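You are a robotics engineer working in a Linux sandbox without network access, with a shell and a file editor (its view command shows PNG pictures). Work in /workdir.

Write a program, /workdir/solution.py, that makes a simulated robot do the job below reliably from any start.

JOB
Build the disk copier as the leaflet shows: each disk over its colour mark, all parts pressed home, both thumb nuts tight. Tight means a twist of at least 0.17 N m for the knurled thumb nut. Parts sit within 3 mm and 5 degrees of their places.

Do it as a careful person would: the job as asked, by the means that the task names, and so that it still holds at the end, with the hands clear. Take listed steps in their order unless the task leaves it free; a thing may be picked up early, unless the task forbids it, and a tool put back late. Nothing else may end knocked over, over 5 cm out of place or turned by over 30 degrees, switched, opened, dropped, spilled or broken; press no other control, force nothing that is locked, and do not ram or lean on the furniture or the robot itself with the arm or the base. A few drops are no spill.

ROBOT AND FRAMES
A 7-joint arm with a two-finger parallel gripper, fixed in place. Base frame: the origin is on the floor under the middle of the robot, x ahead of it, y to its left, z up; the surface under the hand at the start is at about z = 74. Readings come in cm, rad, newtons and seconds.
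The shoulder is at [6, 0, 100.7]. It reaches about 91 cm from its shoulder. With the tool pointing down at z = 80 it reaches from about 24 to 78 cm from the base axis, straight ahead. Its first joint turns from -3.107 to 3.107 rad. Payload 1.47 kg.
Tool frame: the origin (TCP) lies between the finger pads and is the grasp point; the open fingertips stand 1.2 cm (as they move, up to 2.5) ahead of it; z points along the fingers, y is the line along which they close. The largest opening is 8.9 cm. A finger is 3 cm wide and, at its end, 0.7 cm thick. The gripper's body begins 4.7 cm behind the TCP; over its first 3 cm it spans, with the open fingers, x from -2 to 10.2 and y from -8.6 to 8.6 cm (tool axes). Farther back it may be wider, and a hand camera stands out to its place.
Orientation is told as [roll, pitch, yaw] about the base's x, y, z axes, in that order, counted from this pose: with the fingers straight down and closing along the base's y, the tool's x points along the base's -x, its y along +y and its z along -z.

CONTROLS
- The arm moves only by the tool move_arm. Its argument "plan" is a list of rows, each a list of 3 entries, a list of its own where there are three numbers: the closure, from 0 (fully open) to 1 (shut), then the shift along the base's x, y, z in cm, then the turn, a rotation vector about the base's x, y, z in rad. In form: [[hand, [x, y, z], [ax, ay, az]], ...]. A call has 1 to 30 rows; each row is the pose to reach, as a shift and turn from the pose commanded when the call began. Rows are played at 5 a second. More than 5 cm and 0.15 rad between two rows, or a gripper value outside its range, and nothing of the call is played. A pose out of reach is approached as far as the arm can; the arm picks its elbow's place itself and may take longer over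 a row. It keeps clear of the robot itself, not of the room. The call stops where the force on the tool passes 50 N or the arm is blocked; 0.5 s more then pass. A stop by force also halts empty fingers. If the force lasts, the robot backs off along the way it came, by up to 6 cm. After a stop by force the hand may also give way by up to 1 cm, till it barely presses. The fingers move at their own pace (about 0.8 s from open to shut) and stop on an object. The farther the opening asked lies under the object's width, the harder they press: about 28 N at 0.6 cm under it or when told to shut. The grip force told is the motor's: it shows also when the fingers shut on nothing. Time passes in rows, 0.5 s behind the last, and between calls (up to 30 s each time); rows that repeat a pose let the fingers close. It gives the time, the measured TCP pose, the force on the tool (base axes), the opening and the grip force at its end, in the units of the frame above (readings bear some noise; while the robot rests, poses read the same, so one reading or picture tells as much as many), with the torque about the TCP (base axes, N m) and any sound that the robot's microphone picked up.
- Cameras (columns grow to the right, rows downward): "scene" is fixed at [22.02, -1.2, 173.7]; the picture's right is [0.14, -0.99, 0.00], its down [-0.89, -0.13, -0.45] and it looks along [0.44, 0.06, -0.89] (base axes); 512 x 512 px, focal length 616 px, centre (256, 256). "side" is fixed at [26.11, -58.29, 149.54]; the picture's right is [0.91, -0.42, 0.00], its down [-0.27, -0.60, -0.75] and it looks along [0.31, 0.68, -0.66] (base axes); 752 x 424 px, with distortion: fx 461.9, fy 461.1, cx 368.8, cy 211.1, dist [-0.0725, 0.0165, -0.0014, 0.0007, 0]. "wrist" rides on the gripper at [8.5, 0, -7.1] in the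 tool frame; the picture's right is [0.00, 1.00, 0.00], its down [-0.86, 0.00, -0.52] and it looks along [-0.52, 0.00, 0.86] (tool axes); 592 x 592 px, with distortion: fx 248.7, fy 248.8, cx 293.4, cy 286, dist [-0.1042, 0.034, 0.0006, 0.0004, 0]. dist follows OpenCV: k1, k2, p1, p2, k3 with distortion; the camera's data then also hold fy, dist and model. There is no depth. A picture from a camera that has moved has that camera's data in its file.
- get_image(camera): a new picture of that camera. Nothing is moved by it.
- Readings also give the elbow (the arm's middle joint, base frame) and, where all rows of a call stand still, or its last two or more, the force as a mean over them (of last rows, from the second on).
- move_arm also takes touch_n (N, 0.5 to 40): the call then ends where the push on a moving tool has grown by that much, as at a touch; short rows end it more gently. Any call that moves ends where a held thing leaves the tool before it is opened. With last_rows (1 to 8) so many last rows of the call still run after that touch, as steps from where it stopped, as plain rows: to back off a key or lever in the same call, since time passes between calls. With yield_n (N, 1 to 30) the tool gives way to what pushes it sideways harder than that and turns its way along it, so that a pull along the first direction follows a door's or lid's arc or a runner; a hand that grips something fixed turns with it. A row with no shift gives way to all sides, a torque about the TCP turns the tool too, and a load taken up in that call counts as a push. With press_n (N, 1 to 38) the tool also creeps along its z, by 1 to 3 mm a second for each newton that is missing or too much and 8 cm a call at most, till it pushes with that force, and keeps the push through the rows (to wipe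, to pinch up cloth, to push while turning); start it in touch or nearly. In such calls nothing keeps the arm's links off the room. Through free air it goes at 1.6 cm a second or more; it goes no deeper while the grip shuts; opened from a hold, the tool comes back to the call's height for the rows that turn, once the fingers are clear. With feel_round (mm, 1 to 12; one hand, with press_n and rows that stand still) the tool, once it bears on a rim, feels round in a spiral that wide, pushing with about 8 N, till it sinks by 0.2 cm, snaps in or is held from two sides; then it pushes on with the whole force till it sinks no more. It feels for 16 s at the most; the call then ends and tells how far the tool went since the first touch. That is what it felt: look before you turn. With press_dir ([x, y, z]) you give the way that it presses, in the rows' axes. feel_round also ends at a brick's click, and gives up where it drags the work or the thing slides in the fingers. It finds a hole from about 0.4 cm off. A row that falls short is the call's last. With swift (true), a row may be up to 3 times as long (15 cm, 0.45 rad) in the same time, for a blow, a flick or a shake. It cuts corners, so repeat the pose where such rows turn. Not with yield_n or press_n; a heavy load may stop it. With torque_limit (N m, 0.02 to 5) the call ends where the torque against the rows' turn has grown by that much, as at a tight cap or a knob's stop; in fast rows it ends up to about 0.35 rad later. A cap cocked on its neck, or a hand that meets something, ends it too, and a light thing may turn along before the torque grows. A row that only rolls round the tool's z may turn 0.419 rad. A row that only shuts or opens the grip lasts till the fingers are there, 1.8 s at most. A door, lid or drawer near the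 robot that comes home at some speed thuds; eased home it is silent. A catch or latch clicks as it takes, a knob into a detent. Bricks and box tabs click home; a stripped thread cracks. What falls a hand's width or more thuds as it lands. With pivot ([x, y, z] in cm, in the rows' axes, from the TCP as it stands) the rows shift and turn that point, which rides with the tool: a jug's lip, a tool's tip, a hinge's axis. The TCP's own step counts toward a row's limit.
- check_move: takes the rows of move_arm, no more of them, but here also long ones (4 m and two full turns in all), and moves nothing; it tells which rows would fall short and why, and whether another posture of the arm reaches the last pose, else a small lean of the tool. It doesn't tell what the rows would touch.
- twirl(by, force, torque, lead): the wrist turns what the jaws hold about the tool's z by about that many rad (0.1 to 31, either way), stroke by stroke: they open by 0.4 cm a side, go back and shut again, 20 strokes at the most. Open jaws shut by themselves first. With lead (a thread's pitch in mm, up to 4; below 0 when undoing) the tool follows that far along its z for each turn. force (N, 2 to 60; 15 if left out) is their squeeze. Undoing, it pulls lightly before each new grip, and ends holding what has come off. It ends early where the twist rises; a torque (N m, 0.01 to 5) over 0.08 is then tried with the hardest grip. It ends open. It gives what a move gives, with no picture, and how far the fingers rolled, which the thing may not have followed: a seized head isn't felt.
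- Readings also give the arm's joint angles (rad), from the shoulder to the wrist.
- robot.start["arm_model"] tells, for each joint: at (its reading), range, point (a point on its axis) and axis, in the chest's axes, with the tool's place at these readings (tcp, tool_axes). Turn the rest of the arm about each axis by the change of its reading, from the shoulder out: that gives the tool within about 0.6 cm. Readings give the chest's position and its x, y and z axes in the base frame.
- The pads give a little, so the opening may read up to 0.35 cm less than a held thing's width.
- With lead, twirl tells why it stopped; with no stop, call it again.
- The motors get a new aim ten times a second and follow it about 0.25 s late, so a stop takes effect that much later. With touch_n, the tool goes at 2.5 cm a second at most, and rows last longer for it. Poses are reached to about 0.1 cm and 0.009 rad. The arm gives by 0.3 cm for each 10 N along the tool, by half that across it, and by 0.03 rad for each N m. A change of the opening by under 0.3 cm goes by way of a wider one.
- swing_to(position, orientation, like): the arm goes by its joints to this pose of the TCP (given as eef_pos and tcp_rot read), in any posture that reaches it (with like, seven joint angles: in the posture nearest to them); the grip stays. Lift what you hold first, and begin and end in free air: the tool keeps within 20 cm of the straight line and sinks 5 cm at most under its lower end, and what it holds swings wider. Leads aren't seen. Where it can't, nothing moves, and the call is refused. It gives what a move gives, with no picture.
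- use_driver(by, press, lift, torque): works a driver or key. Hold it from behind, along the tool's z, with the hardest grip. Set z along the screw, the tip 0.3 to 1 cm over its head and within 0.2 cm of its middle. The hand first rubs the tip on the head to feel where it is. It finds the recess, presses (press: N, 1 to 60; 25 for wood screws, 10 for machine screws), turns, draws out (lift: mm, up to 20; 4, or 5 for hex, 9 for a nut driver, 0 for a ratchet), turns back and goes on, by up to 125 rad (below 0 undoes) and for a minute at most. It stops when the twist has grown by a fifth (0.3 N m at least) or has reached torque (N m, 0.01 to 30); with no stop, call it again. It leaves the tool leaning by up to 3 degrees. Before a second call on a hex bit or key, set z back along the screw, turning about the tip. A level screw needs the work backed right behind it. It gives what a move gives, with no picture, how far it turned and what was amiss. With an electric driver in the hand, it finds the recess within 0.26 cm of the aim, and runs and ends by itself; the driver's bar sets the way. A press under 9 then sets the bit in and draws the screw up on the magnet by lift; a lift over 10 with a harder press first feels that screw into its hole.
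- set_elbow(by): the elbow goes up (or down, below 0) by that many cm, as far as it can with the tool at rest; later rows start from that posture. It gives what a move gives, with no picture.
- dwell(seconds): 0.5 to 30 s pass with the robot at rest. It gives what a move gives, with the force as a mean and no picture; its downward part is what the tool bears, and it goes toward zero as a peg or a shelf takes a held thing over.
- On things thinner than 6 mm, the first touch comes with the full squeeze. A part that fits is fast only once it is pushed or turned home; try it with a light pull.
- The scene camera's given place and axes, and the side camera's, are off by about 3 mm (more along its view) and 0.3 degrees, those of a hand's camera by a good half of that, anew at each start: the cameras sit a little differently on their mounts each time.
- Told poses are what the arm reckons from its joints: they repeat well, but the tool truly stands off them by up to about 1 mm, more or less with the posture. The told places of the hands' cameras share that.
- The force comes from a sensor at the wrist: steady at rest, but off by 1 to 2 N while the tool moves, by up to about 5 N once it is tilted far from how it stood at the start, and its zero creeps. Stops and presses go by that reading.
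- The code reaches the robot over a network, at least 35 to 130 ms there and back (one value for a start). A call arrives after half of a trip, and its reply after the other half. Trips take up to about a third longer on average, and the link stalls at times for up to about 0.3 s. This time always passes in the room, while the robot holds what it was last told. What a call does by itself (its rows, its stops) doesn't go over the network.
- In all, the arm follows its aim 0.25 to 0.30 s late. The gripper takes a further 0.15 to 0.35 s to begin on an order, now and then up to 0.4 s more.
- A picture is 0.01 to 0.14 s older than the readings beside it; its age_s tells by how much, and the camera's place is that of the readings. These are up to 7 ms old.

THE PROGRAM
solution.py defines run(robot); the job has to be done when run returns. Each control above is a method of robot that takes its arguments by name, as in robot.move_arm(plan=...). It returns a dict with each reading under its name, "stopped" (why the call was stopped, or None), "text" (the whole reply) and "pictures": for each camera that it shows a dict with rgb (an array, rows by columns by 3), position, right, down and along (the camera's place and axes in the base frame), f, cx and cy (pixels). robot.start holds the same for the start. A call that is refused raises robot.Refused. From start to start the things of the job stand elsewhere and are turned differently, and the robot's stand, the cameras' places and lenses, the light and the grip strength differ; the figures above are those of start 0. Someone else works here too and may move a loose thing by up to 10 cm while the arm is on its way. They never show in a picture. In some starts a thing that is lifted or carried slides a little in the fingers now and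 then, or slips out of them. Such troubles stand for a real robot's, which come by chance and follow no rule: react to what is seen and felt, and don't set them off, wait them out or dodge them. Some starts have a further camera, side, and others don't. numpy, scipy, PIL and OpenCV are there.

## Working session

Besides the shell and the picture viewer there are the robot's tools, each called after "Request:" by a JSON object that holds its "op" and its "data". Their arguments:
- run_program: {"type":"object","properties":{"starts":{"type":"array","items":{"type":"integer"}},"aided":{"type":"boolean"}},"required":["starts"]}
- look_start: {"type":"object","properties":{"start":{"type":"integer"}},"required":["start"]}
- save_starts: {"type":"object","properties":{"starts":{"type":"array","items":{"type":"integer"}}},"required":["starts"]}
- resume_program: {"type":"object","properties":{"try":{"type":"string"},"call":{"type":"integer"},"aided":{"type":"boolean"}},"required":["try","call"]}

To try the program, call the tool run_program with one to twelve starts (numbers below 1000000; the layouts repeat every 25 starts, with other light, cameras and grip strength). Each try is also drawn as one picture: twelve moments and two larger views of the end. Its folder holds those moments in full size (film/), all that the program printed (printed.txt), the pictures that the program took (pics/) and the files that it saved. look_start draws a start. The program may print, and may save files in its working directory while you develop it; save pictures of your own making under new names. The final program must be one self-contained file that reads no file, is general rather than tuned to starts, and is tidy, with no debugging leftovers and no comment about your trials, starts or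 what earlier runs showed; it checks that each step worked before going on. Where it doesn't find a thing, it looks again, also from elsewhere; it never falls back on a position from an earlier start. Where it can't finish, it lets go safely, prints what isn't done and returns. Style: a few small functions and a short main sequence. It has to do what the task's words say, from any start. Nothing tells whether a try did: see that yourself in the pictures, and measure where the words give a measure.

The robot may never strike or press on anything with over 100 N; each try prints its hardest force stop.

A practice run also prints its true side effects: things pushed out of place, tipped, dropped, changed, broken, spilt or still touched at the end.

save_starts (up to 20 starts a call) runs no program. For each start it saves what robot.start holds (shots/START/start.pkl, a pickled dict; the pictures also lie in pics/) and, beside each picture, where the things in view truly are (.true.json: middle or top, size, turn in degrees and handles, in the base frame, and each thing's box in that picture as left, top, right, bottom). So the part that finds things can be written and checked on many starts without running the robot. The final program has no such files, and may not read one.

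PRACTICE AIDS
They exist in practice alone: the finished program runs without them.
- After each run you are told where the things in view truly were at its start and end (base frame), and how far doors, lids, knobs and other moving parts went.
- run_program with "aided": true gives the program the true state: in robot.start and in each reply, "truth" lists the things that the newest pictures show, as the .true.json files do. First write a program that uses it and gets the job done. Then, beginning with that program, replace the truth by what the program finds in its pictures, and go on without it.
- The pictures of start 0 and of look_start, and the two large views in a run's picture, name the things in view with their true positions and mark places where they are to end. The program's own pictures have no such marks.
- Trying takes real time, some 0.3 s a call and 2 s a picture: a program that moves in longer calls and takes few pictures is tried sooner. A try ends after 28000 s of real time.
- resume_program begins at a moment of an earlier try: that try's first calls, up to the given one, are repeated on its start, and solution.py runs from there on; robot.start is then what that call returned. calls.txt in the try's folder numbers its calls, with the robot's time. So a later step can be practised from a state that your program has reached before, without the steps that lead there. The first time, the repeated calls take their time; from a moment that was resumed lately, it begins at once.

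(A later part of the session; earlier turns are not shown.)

Request:
{"op": "run_program", "data": {"starts": [102,131,158,111,138,165,116,142,103,130,162,123]}}

```text
start 102: the program ran to its end; ended at 28 s after 22 calls; force stops 0; side effects: none; picture: runs/018_start102/film.png
truly, at the start (base frame, cm): disk copier base middle [43.4, -10.6, 81.9], turned -180.0 degrees; ribbed guide wall middle [61.5, 11.9, 78.8], turned -94.0 degrees; ribbed guide wall middle [56.0, 12.2, 78.8], turned -94.0 degrees; square case fan middle [42.2, -22.0, 77.0], turned 77.0 degrees; white dust filter middle [50.3, 12.6, 78.3], turned -4.0 degrees; top bar middle [65.5, -11.3, 75.5], turned -85.0 degrees; copier memory module middle [69.3, -35.0, 76.3], turned -90.0 degrees; copier memory module middle [69.3, -39.0, 76.3], turned -90.0 degrees; gold heat sink middle [57.0, -46.7, 75.2], turned -7.0 degrees; black power module middle [64.5, -6.7, 76.7], turned 171.0 degrees; purple boot stick middle [52.8, -29.6, 77.2], turned -90.0 degrees; red disk caddy middle [70.2, 10.1, 80.1], turned -94.0 degrees; orange disk caddy middle [70.6, 17.3, 80.1], turned -94.0 degrees; yellow disk caddy middle [69.9, 5.3, 80.1], turned -94.0 degrees; green disk caddy middle [70.3, 12.5, 80.1], turned -94.0 degrees; blue disk caddy middle [70.0, 7.7, 80.1], turned -94.0 degrees
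truly, at the end (base frame, cm): disk copier base middle [43.4, -10.6, 81.9], turned -180.0 degrees; ribbed guide wall middle [61.5, 11.9, 78.8], turned -94.0 degrees; ribbed guide wall middle [56.0, 12.2, 78.8], turned -94.0 degrees; square case fan middle [42.2, -22.0, 77.0], turned 77.0 degrees; white dust filter middle [50.3, 12.6, 78.3], turned -4.0 degrees; top bar middle [65.5, -11.3, 75.5], turned -85.0 degrees; copier memory module middle [69.3, -35.0, 76.3], turned -90.0 degrees; copier memory module middle [69.3, -39.0, 76.3], turned -90.0 degrees; gold heat sink middle [57.0, -46.7, 75.2], turned -7.0 degrees; black power module middle [64.5, -6.7, 76.7], turned 171.0 degrees; purple boot stick middle [52.8, -29.6, 77.2], turned -90.0 degrees; red disk caddy middle [70.2, 10.1, 80.1], turned -94.0 degrees; orange disk caddy middle [70.6, 17.3, 80.1], turned -94.0 degrees; yellow disk caddy middle [69.9, 5.3, 80.1], turned -94.0 degrees; green disk caddy middle [70.3, 12.5, 80.1], turned -94.0 degrees; blue disk caddy middle [70.0, 7.7, 80.1], turned -94.0 degrees

start 131: the program ran to its end; ended at 31 s after 22 calls; force stops 0; side effects: none; picture: runs/018_start131/film.png
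truly, at the start (base frame, cm): disk copier base middle [3.0, -51.5, 81.9], turned -180.0 degrees; ribbed guide wall middle [27.6, -57.5, 78.8], turned 180.0 degrees; ribbed guide wall middle [27.6, -52.0, 78.8], turned -180.0 degrees; square case fan middle [-2.4, -38.9, 77.0], turned -54.0 degrees; white dust filter middle [27.6, -46.3, 78.3], turned -90.0 degrees; top bar middle [3.3, -62.9, 75.5], turned -177.0 degrees; copier memory module middle [-20.1, -64.3, 76.3], turned 180.0 degrees; copier memory module middle [-24.1, -64.3, 76.3], turned 180.0 degrees; gold heat sink middle [3.5, -58.6, 75.2], turned 85.0 degrees; black power module middle [-2.9, -58.8, 75.5], turned -178.0 degrees; purple boot stick middle [-14.6, -47.8, 77.2], turned -180.0 degrees; red disk caddy middle [26.4, -66.3, 80.1], turned 180.0 degrees; orange disk caddy middle [33.6, -66.3, 80.1], turned 180.0 degrees; yellow disk caddy middle [21.6, -66.3, 80.1], turned 180.0 degrees; green disk caddy middle [28.8, -66.3, 80.1], turned 180.0 degrees; blue disk caddy middle [24.0, -66.3, 80.1], turned 180.0 degrees
truly, at the end (base frame, cm): disk copier base middle [3.0, -51.5, 81.9], turned -180.0 degrees; ribbed guide wall middle [27.6, -57.5, 78.8], turned 180.0 degrees; ribbed guide wall middle [27.6, -52.0, 78.8], turned -180.0 degrees; square case fan middle [-2.4, -38.9, 77.0], turned -54.0 degrees; white dust filter middle [27.6, -46.3, 78.3], turned -90.0 degrees; top bar middle [3.3, -62.9, 75.5], turned -177.0 degrees; copier memory module middle [-20.1, -64.3, 76.3], turned 180.0 degrees; copier memory module middle [-24.1, -64.3, 76.3], turned 180.0 degrees; gold heat sink middle [3.5, -58.6, 75.2], turned 85.0 degrees; black power module middle [-2.9, -58.8, 75.5], turned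 -178.0 degrees; purple boot stick middle [-14.6, -47.8, 77.2], turned -180.0 degrees; red disk caddy middle [26.4, -66.3, 80.1], turned 180.0 degrees; orange disk caddy middle [33.6, -66.3, 80.1], turned 180.0 degrees; yellow disk caddy middle [21.6, -66.3, 80.1], turned 180.0 degrees; green disk caddy middle [28.8, -66.3, 80.1], turned 180.0 degrees; blue disk caddy middle [24.0, -66.3, 80.1], turned 180.0 degrees

start 158: the program ran to its end; ended at 33 s after 23 calls; force stops 0; side effects: none; picture: runs/018_start158/film.png
truly, at the start (base frame, cm): disk copier base middle [36.5, 11.8, 81.9], turned -173.0 degrees; ribbed guide wall middle [62.5, 27.6, 78.8], turned -90.0 degrees; ribbed guide wall middle [57.0, 27.6, 78.8], turned -90.0 degrees; square case fan middle [49.3, -0.6, 77.0], turned -40.0 degrees; white dust filter middle [51.3, 27.6, 78.3], turned 0.0 degrees; top bar middle [68.4, 2.2, 75.5], turned -94.0 degrees; copier memory module middle [62.5, -23.0, 76.3], turned -92.0 degrees; copier memory module middle [62.4, -27.0, 76.3], turned -92.0 degrees; gold heat sink middle [63.8, 14.1, 75.2], turned -45.0 degrees; black power module middle [61.6, 4.4, 74.9], turned 80.0 degrees; purple boot stick middle [46.2, -16.9, 77.2], turned -92.0 degrees; red disk caddy middle [71.3, 26.4, 80.1], turned -90.0 degrees; orange disk caddy middle [71.3, 33.6, 80.1], turned -90.0 degrees; yellow disk caddy middle [71.3, 21.6, 80.1], turned -90.0 degrees; green disk caddy middle [71.3, 28.8, 80.1], turned -90.0 degrees; blue disk caddy middle [71.3, 24.0, 80.1], turned -90.0 degrees
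truly, at the end (base frame, cm): disk copier base middle [36.5, 11.8, 81.9], turned -173.0 degrees; ribbed guide wall middle [62.5, 27.6, 78.8], turned -90.0 degrees; ribbed guide wall middle [57.0, 27.6, 78.8], turned -90.0 degrees; square case fan middle [49.3, -0.6, 77.0], turned -40.0 degrees; white dust filter middle [51.3, 27.6, 78.3], turned 0.0 degrees; top bar middle [68.4, 2.2, 75.5], turned -94.0 degrees; copier memory module middle [62.5, -23.0, 76.3], turned -92.0 degrees; copier memory module middle [62.4, -27.0, 76.3], turned -92.0 degrees; gold heat sink middle [63.8, 14.1, 75.2], turned -45.0 degrees; black power module middle [61.6, 4.4, 74.9], turned 80.0 degrees; purple boot stick middle [46.2, -16.9, 77.2], turned -92.0 degrees; red disk caddy middle [71.3, 26.4, 80.1], turned -90.0 degrees; orange disk caddy middle [71.3, 33.6, 80.1], turned -90.0 degrees; yellow disk caddy middle [71.3, 21.6, 80.1], turned -90.0 degrees; green disk caddy middle [71.3, 28.8, 80.1], turned -90.0 degrees; blue disk caddy middle [71.3, 24.0, 80.1], turned -90.0 degrees

start 111: the program ran to its end; ended at 36 s after 24 calls; force stops 0; side effects: none; picture: runs/018_start111/film.png
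truly, at the start (base frame, cm): disk copier base middle [44.9, 6.2, 81.9], turned 177.0 degrees; ribbed guide wall middle [59.6, 22.6, 78.8], turned -89.0 degrees; ribbed guide wall middle [54.1, 22.6, 78.8], turned -89.0 degrees; square case fan middle [43.5, -10.9, 77.0], turned 24.0 degrees; white dust filter middle [48.4, 22.5, 78.3], turned 1.0 degrees; top bar middle [65.2, -0.8, 75.5], turned -101.0 degrees; copier memory module middle [68.0, -26.2, 76.3], turned -90.0 degrees; copier memory module middle [68.0, -30.2, 76.3], turned -90.0 degrees; gold heat sink middle [60.1, -32.1, 76.8], turned -61.0 degrees; black power module middle [75.7, -34.2, 75.6], turned 25.0 degrees; purple boot stick middle [51.6, -20.7, 77.2], turned -90.0 degrees; red disk caddy middle [68.4, 21.6, 80.1], turned -89.0 degrees; orange disk caddy middle [68.3, 28.8, 80.1], turned -89.0 degrees; yellow disk caddy middle [68.5, 16.8, 80.1], turned -89.0 degrees; green disk caddy middle [68.3, 24.0, 80.1], turned -89.0 degrees; blue disk caddy middle [68.4, 19.2, 80.1], turned -89.0 degrees
truly, at the end (base frame, cm): disk copier base middle [44.9, 6.2, 81.9], turned 177.0 degrees; ribbed guide wall middle [59.6, 22.6, 78.8], turned -89.0 degrees; ribbed guide wall middle [54.1, 22.6, 78.8], turned -89.0 degrees; square case fan middle [43.5, -10.9, 77.0], turned 24.0 degrees; white dust filter middle [48.4, 22.5, 78.3], turned 1.0 degrees; top bar middle [65.2, -0.8, 75.5], turned -101.0 degrees; copier memory module middle [68.0, -26.2, 76.3], turned -90.0 degrees; copier memory module middle [68.0, -30.2, 76.3], turned -90.0 degrees; gold heat sink middle [60.1, -32.1, 76.8], turned -61.0 degrees; black power module middle [75.7, -34.2, 75.6], turned 25.0 degrees; purple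 boot stick middle [51.6, -20.7, 77.2], turned -90.0 degrees; red disk caddy middle [68.4, 21.6, 80.1], turned -89.0 degrees; orange disk caddy middle [68.3, 28.8, 80.1], turned -89.0 degrees; yellow disk caddy middle [68.5, 16.8, 80.1], turned -89.0 degrees; green disk caddy middle [68.3, 24.0, 80.1], turned -89.0 degrees; blue disk caddy middle [68.4, 19.2, 80.1], turned -89.0 degrees

start 138: the program ran to its end; ended at 36 s after 23 calls; force stops 0; side effects: none; picture: runs/018_start138/film.png
truly, at the start (base frame, cm): disk copier base middle [52.9, -10.3, 81.9], turned 131.0 degrees; ribbed guide wall middle [62.5, 12.6, 78.8], turned -90.0 degrees; ribbed guide wall middle [57.0, 12.6, 78.8], turned -90.0 degrees; square case fan middle [78.9, -38.1, 77.0], turned -17.0 degrees; white dust filter middle [51.3, 12.6, 78.3], turned 0.0 degrees; top bar middle [69.8, -11.0, 75.5], turned -90.0 degrees; copier memory module middle [68.4, -34.8, 76.3], turned -88.0 degrees; copier memory module middle [68.5, -38.8, 76.3], turned -88.0 degrees; gold heat sink middle [74.6, -1.4, 75.0], turned -80.0 degrees; black power module middle [61.2, -31.4, 76.7], turned -177.0 degrees; purple boot stick middle [51.7, -29.9, 77.2], turned -88.0 degrees; red disk caddy middle [71.3, 11.4, 80.1], turned -90.0 degrees; orange disk caddy middle [71.3, 18.6, 80.1], turned -90.0 degrees; yellow disk caddy middle [71.3, 6.6, 80.1], turned -90.0 degrees; green disk caddy middle [71.3, 13.8, 80.1], turned -90.0 degrees; blue disk caddy middle [71.3, 9.0, 80.1], turned -90.0 degrees
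truly, at the end (base frame, cm): disk copier base middle [52.9, -10.3, 81.9], turned 131.0 degrees; ribbed guide wall middle [62.5, 12.6, 78.8], turned -90.0 degrees; ribbed guide wall middle [57.0, 12.6, 78.8], turned -90.0 degrees; square case fan middle [78.9, -38.1, 77.0], turned -17.0 degrees; white dust filter middle [51.3, 12.6, 78.3], turned 0.0 degrees; top bar middle [69.8, -11.0, 75.5], turned -90.0 degrees; copier memory module middle [68.4, -34.8, 76.3], turned -88.0 degrees; copier memory module middle [68.5, -38.8, 76.3], turned -88.0 degrees; gold heat sink middle [74.6, -1.4, 75.0], turned -80.0 degrees; black power module middle [61.2, -31.4, 76.7], turned -177.0 degrees; purple boot stick middle [51.7, -29.9, 77.2], turned -88.0 degrees; red disk caddy middle [71.3, 11.4, 80.1], turned -90.0 degrees; orange disk caddy middle [71.3, 18.6, 80.1], turned -90.0 degrees; yellow disk caddy middle [71.3, 6.6, 80.1], turned -90.0 degrees; green disk caddy middle [71.3, 13.8, 80.1], turned -90.0 degrees; blue disk caddy middle [71.3, 9.0, 80.1], turned -90.0 degrees

start 165: the program ran to its end; ended at 25 s after 21 calls; force stops 0; side effects: none; picture: runs/018_start165/film.png
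truly, at the start (base frame, cm): disk copier base middle [7.7, -42.4, 81.9], turned 92.0 degrees; ribbed guide wall middle [27.6, -57.5, 78.8], turned 180.0 degrees; ribbed guide wall middle [27.6, -52.0, 78.8], turned -180.0 degrees; square case fan middle [-31.6, -58.6, 77.0], turned -92.0 degrees; white dust filter middle [27.6, -46.3, 78.3], turned -90.0 degrees; top bar middle [3.5, -61.9, 75.5], turned -174.0 degrees; copier memory module middle [-20.1, -64.3, 76.3], turned -180.0 degrees; copier memory module middle [-24.1, -64.3, 76.3], turned -180.0 degrees; gold heat sink middle [14.3, -60.9, 76.8], turned 136.0 degrees; black power module middle [-10.2, -50.0, 75.5], turned -57.0 degrees; purple boot stick middle [-14.6, -47.8, 77.2], turned -180.0 degrees; red disk caddy middle [26.4, -66.3, 80.1], turned 180.0 degrees; orange disk caddy middle [33.6, -66.3, 80.1], turned 180.0 degrees; yellow disk caddy middle [21.6, -66.3, 80.1], turned 180.0 degrees; green disk caddy middle [28.8, -66.3, 80.1], turned 180.0 degrees; blue disk caddy middle [24.0, -66.3, 80.1], turned 180.0 degrees
truly, at the end (base frame, cm): disk copier base middle [7.7, -42.4, 81.9], turned 92.0 degrees; ribbed guide wall middle [27.6, -57.5, 78.8], turned 180.0 degrees; ribbed guide wall middle [27.6, -52.0, 78.8], turned -180.0 degrees; square case fan middle [-31.6, -58.6, 77.0], turned -92.0 degrees; white dust filter middle [27.6, -46.3, 78.3], turned -90.0 degrees; top bar middle [3.5, -61.9, 75.5], turned -174.0 degrees; copier memory module middle [-20.1, -64.3, 76.3], turned -180.0 degrees; copier memory module middle [-24.1, -64.3, 76.3], turned -180.0 degrees; gold heat sink middle [14.3, -60.9, 76.8], turned 136.0 degrees; black power module middle [-10.2, -50.0, 75.5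], turned -57.0 degrees; purple boot stick middle [-14.6, -47.8, 77.2], turned -180.0 degrees; red disk caddy middle [26.4, -66.3, 80.1], turned 180.0 degrees; orange disk caddy middle [33.6, -66.3, 80.1], turned 180.0 degrees; yellow disk caddy middle [21.6, -66.3, 80.1], turned 180.0 degrees; green disk caddy middle [28.8, -66.3, 80.1], turned 180.0 degrees; blue disk caddy middle [24.0, -66.3, 80.1], turned 180.0 degrees

start 116: the program ran to its end; ended at 30 s after 22 calls; force stops 0; side effects: none; picture: runs/018_start116/film.png
truly, at the start (base frame, cm): disk copier base middle [50.8, 8.7, 81.9], turned -9.0 degrees; ribbed guide wall middle [54.8, 29.1, 78.8], turned -77.0 degrees; ribbed guide wall middle [49.4, 27.9, 78.8], turned -77.0 degrees; square case fan middle [79.7, -26.7, 77.0], turned -147.0 degrees; white dust filter middle [43.8, 26.6, 78.3], turned 13.0 degrees; top bar middle [75.0, 9.5, 75.5], turned -91.0 degrees; copier memory module middle [74.1, -14.5, 76.3], turned -91.0 degrees; copier memory module middle [74.0, -18.5, 76.3], turned -91.0 degrees; gold heat sink middle [83.5, -15.2, 75.0], turned 140.0 degrees; black power module middle [75.8, 5.8, 76.7], turned -158.0 degrees; purple boot stick middle [57.7, -8.7, 77.2], turned -91.0 degrees; red disk caddy middle [63.6, 29.8, 80.1], turned -77.0 degrees; orange disk caddy middle [62.0, 36.8, 80.1], turned -77.0 degrees; yellow disk caddy middle [64.7, 25.1, 80.1], turned -77.0 degrees; green disk caddy middle [63.1, 32.2, 80.1], turned -77.0 degrees; blue disk caddy middle [64.1, 27.5, 80.1], turned -77.0 degrees
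truly, at the end (base frame, cm): disk copier base middle [50.8, 8.7, 81.9], turned -9.0 degrees; ribbed guide wall middle [54.8, 29.1, 78.8], turned -77.0 degrees; ribbed guide wall middle [49.4, 27.9, 78.8], turned -77.0 degrees; square case fan middle [79.7, -26.7, 77.0], turned -147.0 degrees; white dust filter middle [43.8, 26.6, 78.3], turned 13.0 degrees; top bar middle [75.0, 9.5, 75.5], turned -91.0 degrees; copier memory module middle [74.1, -14.5, 76.3], turned -91.0 degrees; copier memory module middle [74.0, -18.5, 76.3], turned -91.0 degrees; gold heat sink middle [83.5, -15.2, 75.0], turned 140.0 degrees; black power module middle [75.8, 5.8, 76.7], turned -158.0 degrees; purple boot stick middle [57.7, -8.7, 77.2], turned -91.0 degrees; red disk caddy middle [63.6, 29.8, 80.1], turned -77.0 degrees; orange disk caddy middle [62.0, 36.8, 80.1], turned -77.0 degrees; yellow disk caddy middle [64.7, 25.1, 80.1], turned -77.0 degrees; green disk caddy middle [63.1, 32.2, 80.1], turned -77.0 degrees; blue disk caddy middle [64.1, 27.5, 80.1], turned -77.0 degrees

start 142: the program ran to its end; ended at 39 s after 24 calls; force stops 0; side effects: none; picture: runs/018_start142/film.png
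truly, at the start (base frame, cm): disk copier base middle [48.7, -0.8, 81.9], turned 69.0 degrees; ribbed guide wall middle [60.3, 22.5, 78.8], turned -91.0 degrees; ribbed guide wall middle [54.8, 22.6, 78.8], turned -91.0 degrees; square case fan middle [64.0, -21.8, 77.4], turned -94.0 degrees; white dust filter middle [49.1, 22.7, 78.3], turned -1.0 degrees; top bar middle [70.3, -0.6, 75.5], turned -89.0 degrees; copier memory module middle [63.7, -26.7, 76.3], turned -94.0 degrees; copier memory module middle [63.4, -30.7, 76.3], turned -94.0 degrees; gold heat sink middle [66.2, -37.2, 75.0], turned -66.0 degrees; black power module middle [75.2, -37.1, 74.9], turned -30.0 degrees; purple boot stick middle [47.6, -20.1, 77.2], turned -94.0 degrees; red disk caddy middle [69.0, 21.2, 80.1], turned -91.0 degrees; orange disk caddy middle [69.1, 28.4, 80.1], turned -91.0 degrees; yellow disk caddy middle [69.0, 16.4, 80.1], turned -91.0 degrees; green disk caddy middle [69.1, 23.6, 80.1], turned -91.0 degrees; blue disk caddy middle [69.0, 18.8, 80.1], turned -91.0 degrees
truly, at the end (base frame, cm): disk copier base middle [48.7, -0.8, 81.9], turned 69.0 degrees; ribbed guide wall middle [60.3, 22.5, 78.8], turned -91.0 degrees; ribbed guide wall middle [54.8, 22.6, 78.8], turned -91.0 degrees; square case fan middle [64.0, -21.8, 77.4], turned -94.0 degrees; white dust filter middle [49.1, 22.7, 78.3], turned -1.0 degrees; top bar middle [70.3, -0.6, 75.5], turned -89.0 degrees; copier memory module middle [63.7, -26.7, 76.3], turned -94.0 degrees; copier memory module middle [63.4, -30.7, 76.3], turned -94.0 degrees; gold heat sink middle [66.2, -37.2, 75.0], turned -66.0 degrees; black power module middle [75.2, -37.1, 74.9], turned -30.0 degrees; purple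 boot stick middle [47.6, -20.1, 77.2], turned -94.0 degrees; red disk caddy middle [69.0, 21.2, 80.1], turned -91.0 degrees; orange disk caddy middle [69.1, 28.4, 80.1], turned -91.0 degrees; yellow disk caddy middle [69.0, 16.4, 80.1], turned -91.0 degrees; green disk caddy middle [69.1, 23.6, 80.1], turned -91.0 degrees; blue disk caddy middle [69.0, 18.8, 80.1], turned -91.0 degrees

start 103: the program ran to its end; ended at 35 s after 23 calls; force stops 0; side effects: none; picture: runs/018_start103/film.png
truly, at the start (base frame, cm): disk copier base middle [46.6, -2.4, 81.9], turned -2.0 degrees; ribbed guide wall middle [62.7, 21.2, 78.8], turned -89.0 degrees; ribbed guide wall middle [57.2, 21.1, 78.8], turned -89.0 degrees; square case fan middle [63.0, -45.3, 77.0], turned -64.0 degrees; white dust filter middle [51.5, 21.1, 78.3], turned 1.0 degrees; top bar middle [71.2, -1.4, 75.5], turned -94.0 degrees; copier memory module middle [69.3, -25.0, 76.3], turned -91.0 degrees; copier memory module middle [69.3, -29.0, 76.3], turned -91.0 degrees; gold heat sink middle [77.6, -26.2, 75.0], turned 21.0 degrees; black power module middle [60.4, -14.9, 75.5], turned 26.0 degrees; purple boot stick middle [52.9, -19.3, 77.2], turned -91.0 degrees; red disk caddy middle [71.5, 20.1, 80.1], turned -89.0 degrees; orange disk caddy middle [71.4, 27.3, 80.1], turned -89.0 degrees; yellow disk caddy middle [71.5, 15.3, 80.1], turned -89.0 degrees; green disk caddy middle [71.4, 22.5, 80.1], turned -89.0 degrees; blue disk caddy middle [71.5, 17.7, 80.1], turned -89.0 degrees
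truly, at the end (base frame, cm): disk copier base middle [46.6, -2.4, 81.9], turned -2.0 degrees; ribbed guide wall middle [62.7, 21.2, 78.8], turned -89.0 degrees; ribbed guide wall middle [57.2, 21.1, 78.8], turned -89.0 degrees; square case fan middle [63.0, -45.3, 77.0], turned -64.0 degrees; white dust filter middle [51.5, 21.1, 78.3], turned 1.0 degrees; top bar middle [71.2, -1.4, 75.5], turned -94.0 degrees; copier memory module middle [69.3, -25.0, 76.3], turned -91.0 degrees; copier memory module middle [69.3, -29.0, 76.3], turned -91.0 degrees; gold heat sink middle [77.6, -26.2, 75.0], turned 21.0 degrees; black power module middle [60.4, -14.9, 75.5], turned 26.0 degrees; purple boot stick middle [52.9, -19.3, 77.2], turned -91.0 degrees; red disk caddy middle [71.5, 20.1, 80.1], turned -89.0 degrees; orange disk caddy middle [71.4, 27.3, 80.1], turned -89.0 degrees; yellow disk caddy middle [71.5, 15.3, 80.1], turned -89.0 degrees; green disk caddy middle [71.4, 22.5, 80.1], turned -89.0 degrees; blue disk caddy middle [71.5, 17.7, 80.1], turned -89.0 degrees

start 130: the program ran to its end; ended at 35 s after 24 calls; force stops 0; side effects: none; picture: runs/018_start130/film.png
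truly, at the start (base frame, cm): disk copier base middle [54.4, -12.1, 81.9], turned -90.0 degrees; ribbed guide wall middle [62.1, 12.0, 78.8], turned -88.0 degrees; ribbed guide wall middle [56.6, 11.9, 78.8], turned -88.0 degrees; square case fan middle [80.9, -44.6, 77.0], turned -124.0 degrees; white dust filter middle [50.8, 11.7, 78.3], turned 2.0 degrees; top bar middle [70.8, -12.1, 75.5], turned -85.0 degrees; copier memory module middle [69.3, -35.0, 76.3], turned -90.0 degrees; copier memory module middle [69.3, -39.0, 76.3], turned -90.0 degrees; gold heat sink middle [45.6, -43.7, 75.2], turned 42.0 degrees; black power module middle [45.3, -23.6, 74.9], turned -63.0 degrees; purple boot stick middle [52.8, -29.6, 77.2], turned -90.0 degrees; red disk caddy middle [70.9, 11.1, 80.1], turned -88.0 degrees; orange disk caddy middle [70.7, 18.3, 80.1], turned -88.0 degrees; yellow disk caddy middle [71.0, 6.3, 80.1], turned -88.0 degrees; green disk caddy middle [70.8, 13.5, 80.1], turned -88.0 degrees; blue disk caddy middle [70.9, 8.7, 80.1], turned -88.0 degrees
truly, at the end (base frame, cm): disk copier base middle [54.4, -12.1, 81.9], turned -90.0 degrees; ribbed guide wall middle [62.1, 12.0, 78.8], turned -88.0 degrees; ribbed guide wall middle [56.6, 11.9, 78.8], turned -88.0 degrees; square case fan middle [80.9, -44.6, 77.0], turned -124.0 degrees; white dust filter middle [50.8, 11.7, 78.3], turned 2.0 degrees; top bar middle [70.8, -12.1, 75.5], turned -85.0 degrees; copier memory module middle [69.3, -35.0, 76.3], turned -90.0 degrees; copier memory module middle [69.3, -39.0, 76.3], turned -90.0 degrees; gold heat sink middle [45.6, -43.7, 75.2], turned 42.0 degrees; black power module middle [45.3, -23.6, 74.9], turned -63.0 degrees; purple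 boot stick middle [52.8, -29.6, 77.2], turned -90.0 degrees; red disk caddy middle [70.9, 11.1, 80.1], turned -88.0 degrees; orange disk caddy middle [70.7, 18.3, 80.1], turned -88.0 degrees; yellow disk caddy middle [71.0, 6.3, 80.1], turned -88.0 degrees; green disk caddy middle [70.8, 13.5, 80.1], turned -88.0 degrees; blue disk caddy middle [70.9, 8.7, 80.1], turned -88.0 degrees

start 162: the program ran to its end; ended at 35 s after 24 calls; force stops 0; side effects: none; picture: runs/018_start162/film.png
truly, at the start (base frame, cm): disk copier base middle [42.8, 3.7, 81.9], turned -100.0 degrees; ribbed guide wall middle [60.5, 27.9, 78.8], turned -90.0 degrees; ribbed guide wall middle [55.0, 27.9, 78.8], turned -90.0 degrees; square case fan middle [70.5, -31.8, 77.0], turned -94.0 degrees; white dust filter middle [49.3, 28.0, 78.3], turned 0.0 degrees; top bar middle [67.5, 4.0, 75.5], turned -80.0 degrees; copier memory module middle [68.3, -19.5, 76.3], turned -89.0 degrees; copier memory module middle [68.3, -23.5, 76.3], turned -89.0 degrees; gold heat sink middle [63.2, -33.2, 75.0], turned -93.0 degrees; black power module middle [56.3, 0.9, 74.9], turned 54.0 degrees; purple boot stick middle [51.6, -14.4, 77.2], turned -89.0 degrees; red disk caddy middle [69.2, 26.6, 80.1], turned -90.0 degrees; orange disk caddy middle [69.3, 33.8, 80.1], turned -90.0 degrees; yellow disk caddy middle [69.2, 21.8, 80.1], turned -90.0 degrees; green disk caddy middle [69.3, 29.0, 80.1], turned -90.0 degrees; blue disk caddy middle [69.2, 24.2, 80.1], turned -90.0 degrees
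truly, at the end (base frame, cm): disk copier base middle [42.8, 3.7, 81.9], turned -100.0 degrees; ribbed guide wall middle [60.5, 27.9, 78.8], turned -90.0 degrees; ribbed guide wall middle [55.0, 27.9, 78.8], turned -90.0 degrees; square case fan middle [70.5, -31.8, 77.0], turned -94.0 degrees; white dust filter middle [49.3, 28.0, 78.3], turned 0.0 degrees; top bar middle [67.5, 4.0, 75.5], turned -80.0 degrees; copier memory module middle [68.3, -19.5, 76.3], turned -89.0 degrees; copier memory module middle [68.3, -23.5, 76.3], turned -89.0 degrees; gold heat sink middle [63.2, -33.2, 75.0], turned -93.0 degrees; black power module middle [56.3, 0.9, 74.9], turned 54.0 degrees; purple boot stick middle [51.6, -14.4, 77.2], turned -89.0 degrees; red disk caddy middle [69.2, 26.6, 80.1], turned -90.0 degrees; orange disk caddy middle [69.3, 33.8, 80.1], turned -90.0 degrees; yellow disk caddy middle [69.2, 21.8, 80.1], turned -90.0 degrees; green disk caddy middle [69.3, 29.0, 80.1], turned -90.0 degrees; blue disk caddy middle [69.2, 24.2, 80.1], turned -90.0 degrees

start 123: the program ran to its end; ended at 28 s after 22 calls; force stops 0; side effects: none; picture: runs/018_start123/film.png
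truly, at the start (base frame, cm): disk copier base middle [57.7, -9.9, 81.9], turned -90.0 degrees; ribbed guide wall middle [62.5, 12.6, 78.8], turned -90.0 degrees; ribbed guide wall middle [57.0, 12.6, 78.8], turned -90.0 degrees; square case fan middle [46.8, -10.7, 77.0], turned -16.0 degrees; white dust filter middle [51.3, 12.6, 78.3], turned 0.0 degrees; top bar middle [69.6, -9.6, 75.5], turned -91.0 degrees; copier memory module middle [67.5, -33.9, 76.3], turned -89.0 degrees; copier memory module middle [67.6, -37.9, 76.3], turned -89.0 degrees; gold heat sink middle [46.8, -4.5, 75.0], turned 108.0 degrees; black power module middle [66.1, -47.4, 74.9], turned -28.0 degrees; purple boot stick middle [50.9, -28.7, 77.2], turned -89.0 degrees; red disk caddy middle [71.3, 11.4, 80.1], turned -90.0 degrees; orange disk caddy middle [71.3, 18.6, 80.1], turned -90.0 degrees; yellow disk caddy middle [71.3, 6.6, 80.1], turned -90.0 degrees; green disk caddy middle [71.3, 13.8, 80.1], turned -90.0 degrees; blue disk caddy middle [71.3, 9.0, 80.1], turned -90.0 degrees
truly, at the end (base frame, cm): disk copier base middle [57.7, -9.9, 81.9], turned -90.0 degrees; ribbed guide wall middle [62.5, 12.6, 78.8], turned -90.0 degrees; ribbed guide wall middle [57.0, 12.6, 78.8], turned -90.0 degrees; square case fan middle [46.8, -10.7, 77.0], turned -16.0 degrees; white dust filter middle [51.3, 12.6, 78.3], turned 0.0 degrees; top bar middle [69.6, -9.6, 75.5], turned -91.0 degrees; copier memory module middle [67.5, -33.9, 76.3], turned -89.0 degrees; copier memory module middle [67.6, -37.9, 76.3], turned -89.0 degrees; gold heat sink middle [46.8, -4.5, 75.0], turned 108.0 degrees; black power module middle [66.1, -47.4, 74.9], turned -28.0 degrees; purple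 boot stick middle [50.9, -28.7, 77.2], turned -89.0 degrees; red disk caddy middle [71.3, 11.4, 80.1], turned -90.0 degrees; orange disk caddy middle [71.3, 18.6, 80.1], turned -90.0 degrees; yellow disk caddy middle [71.3, 6.6, 80.1], turned -90.0 degrees; green disk caddy middle [71.3, 13.8, 80.1], turned -90.0 degrees; blue disk caddy middle [71.3, 9.0, 80.1], turned -90.0 degrees
```

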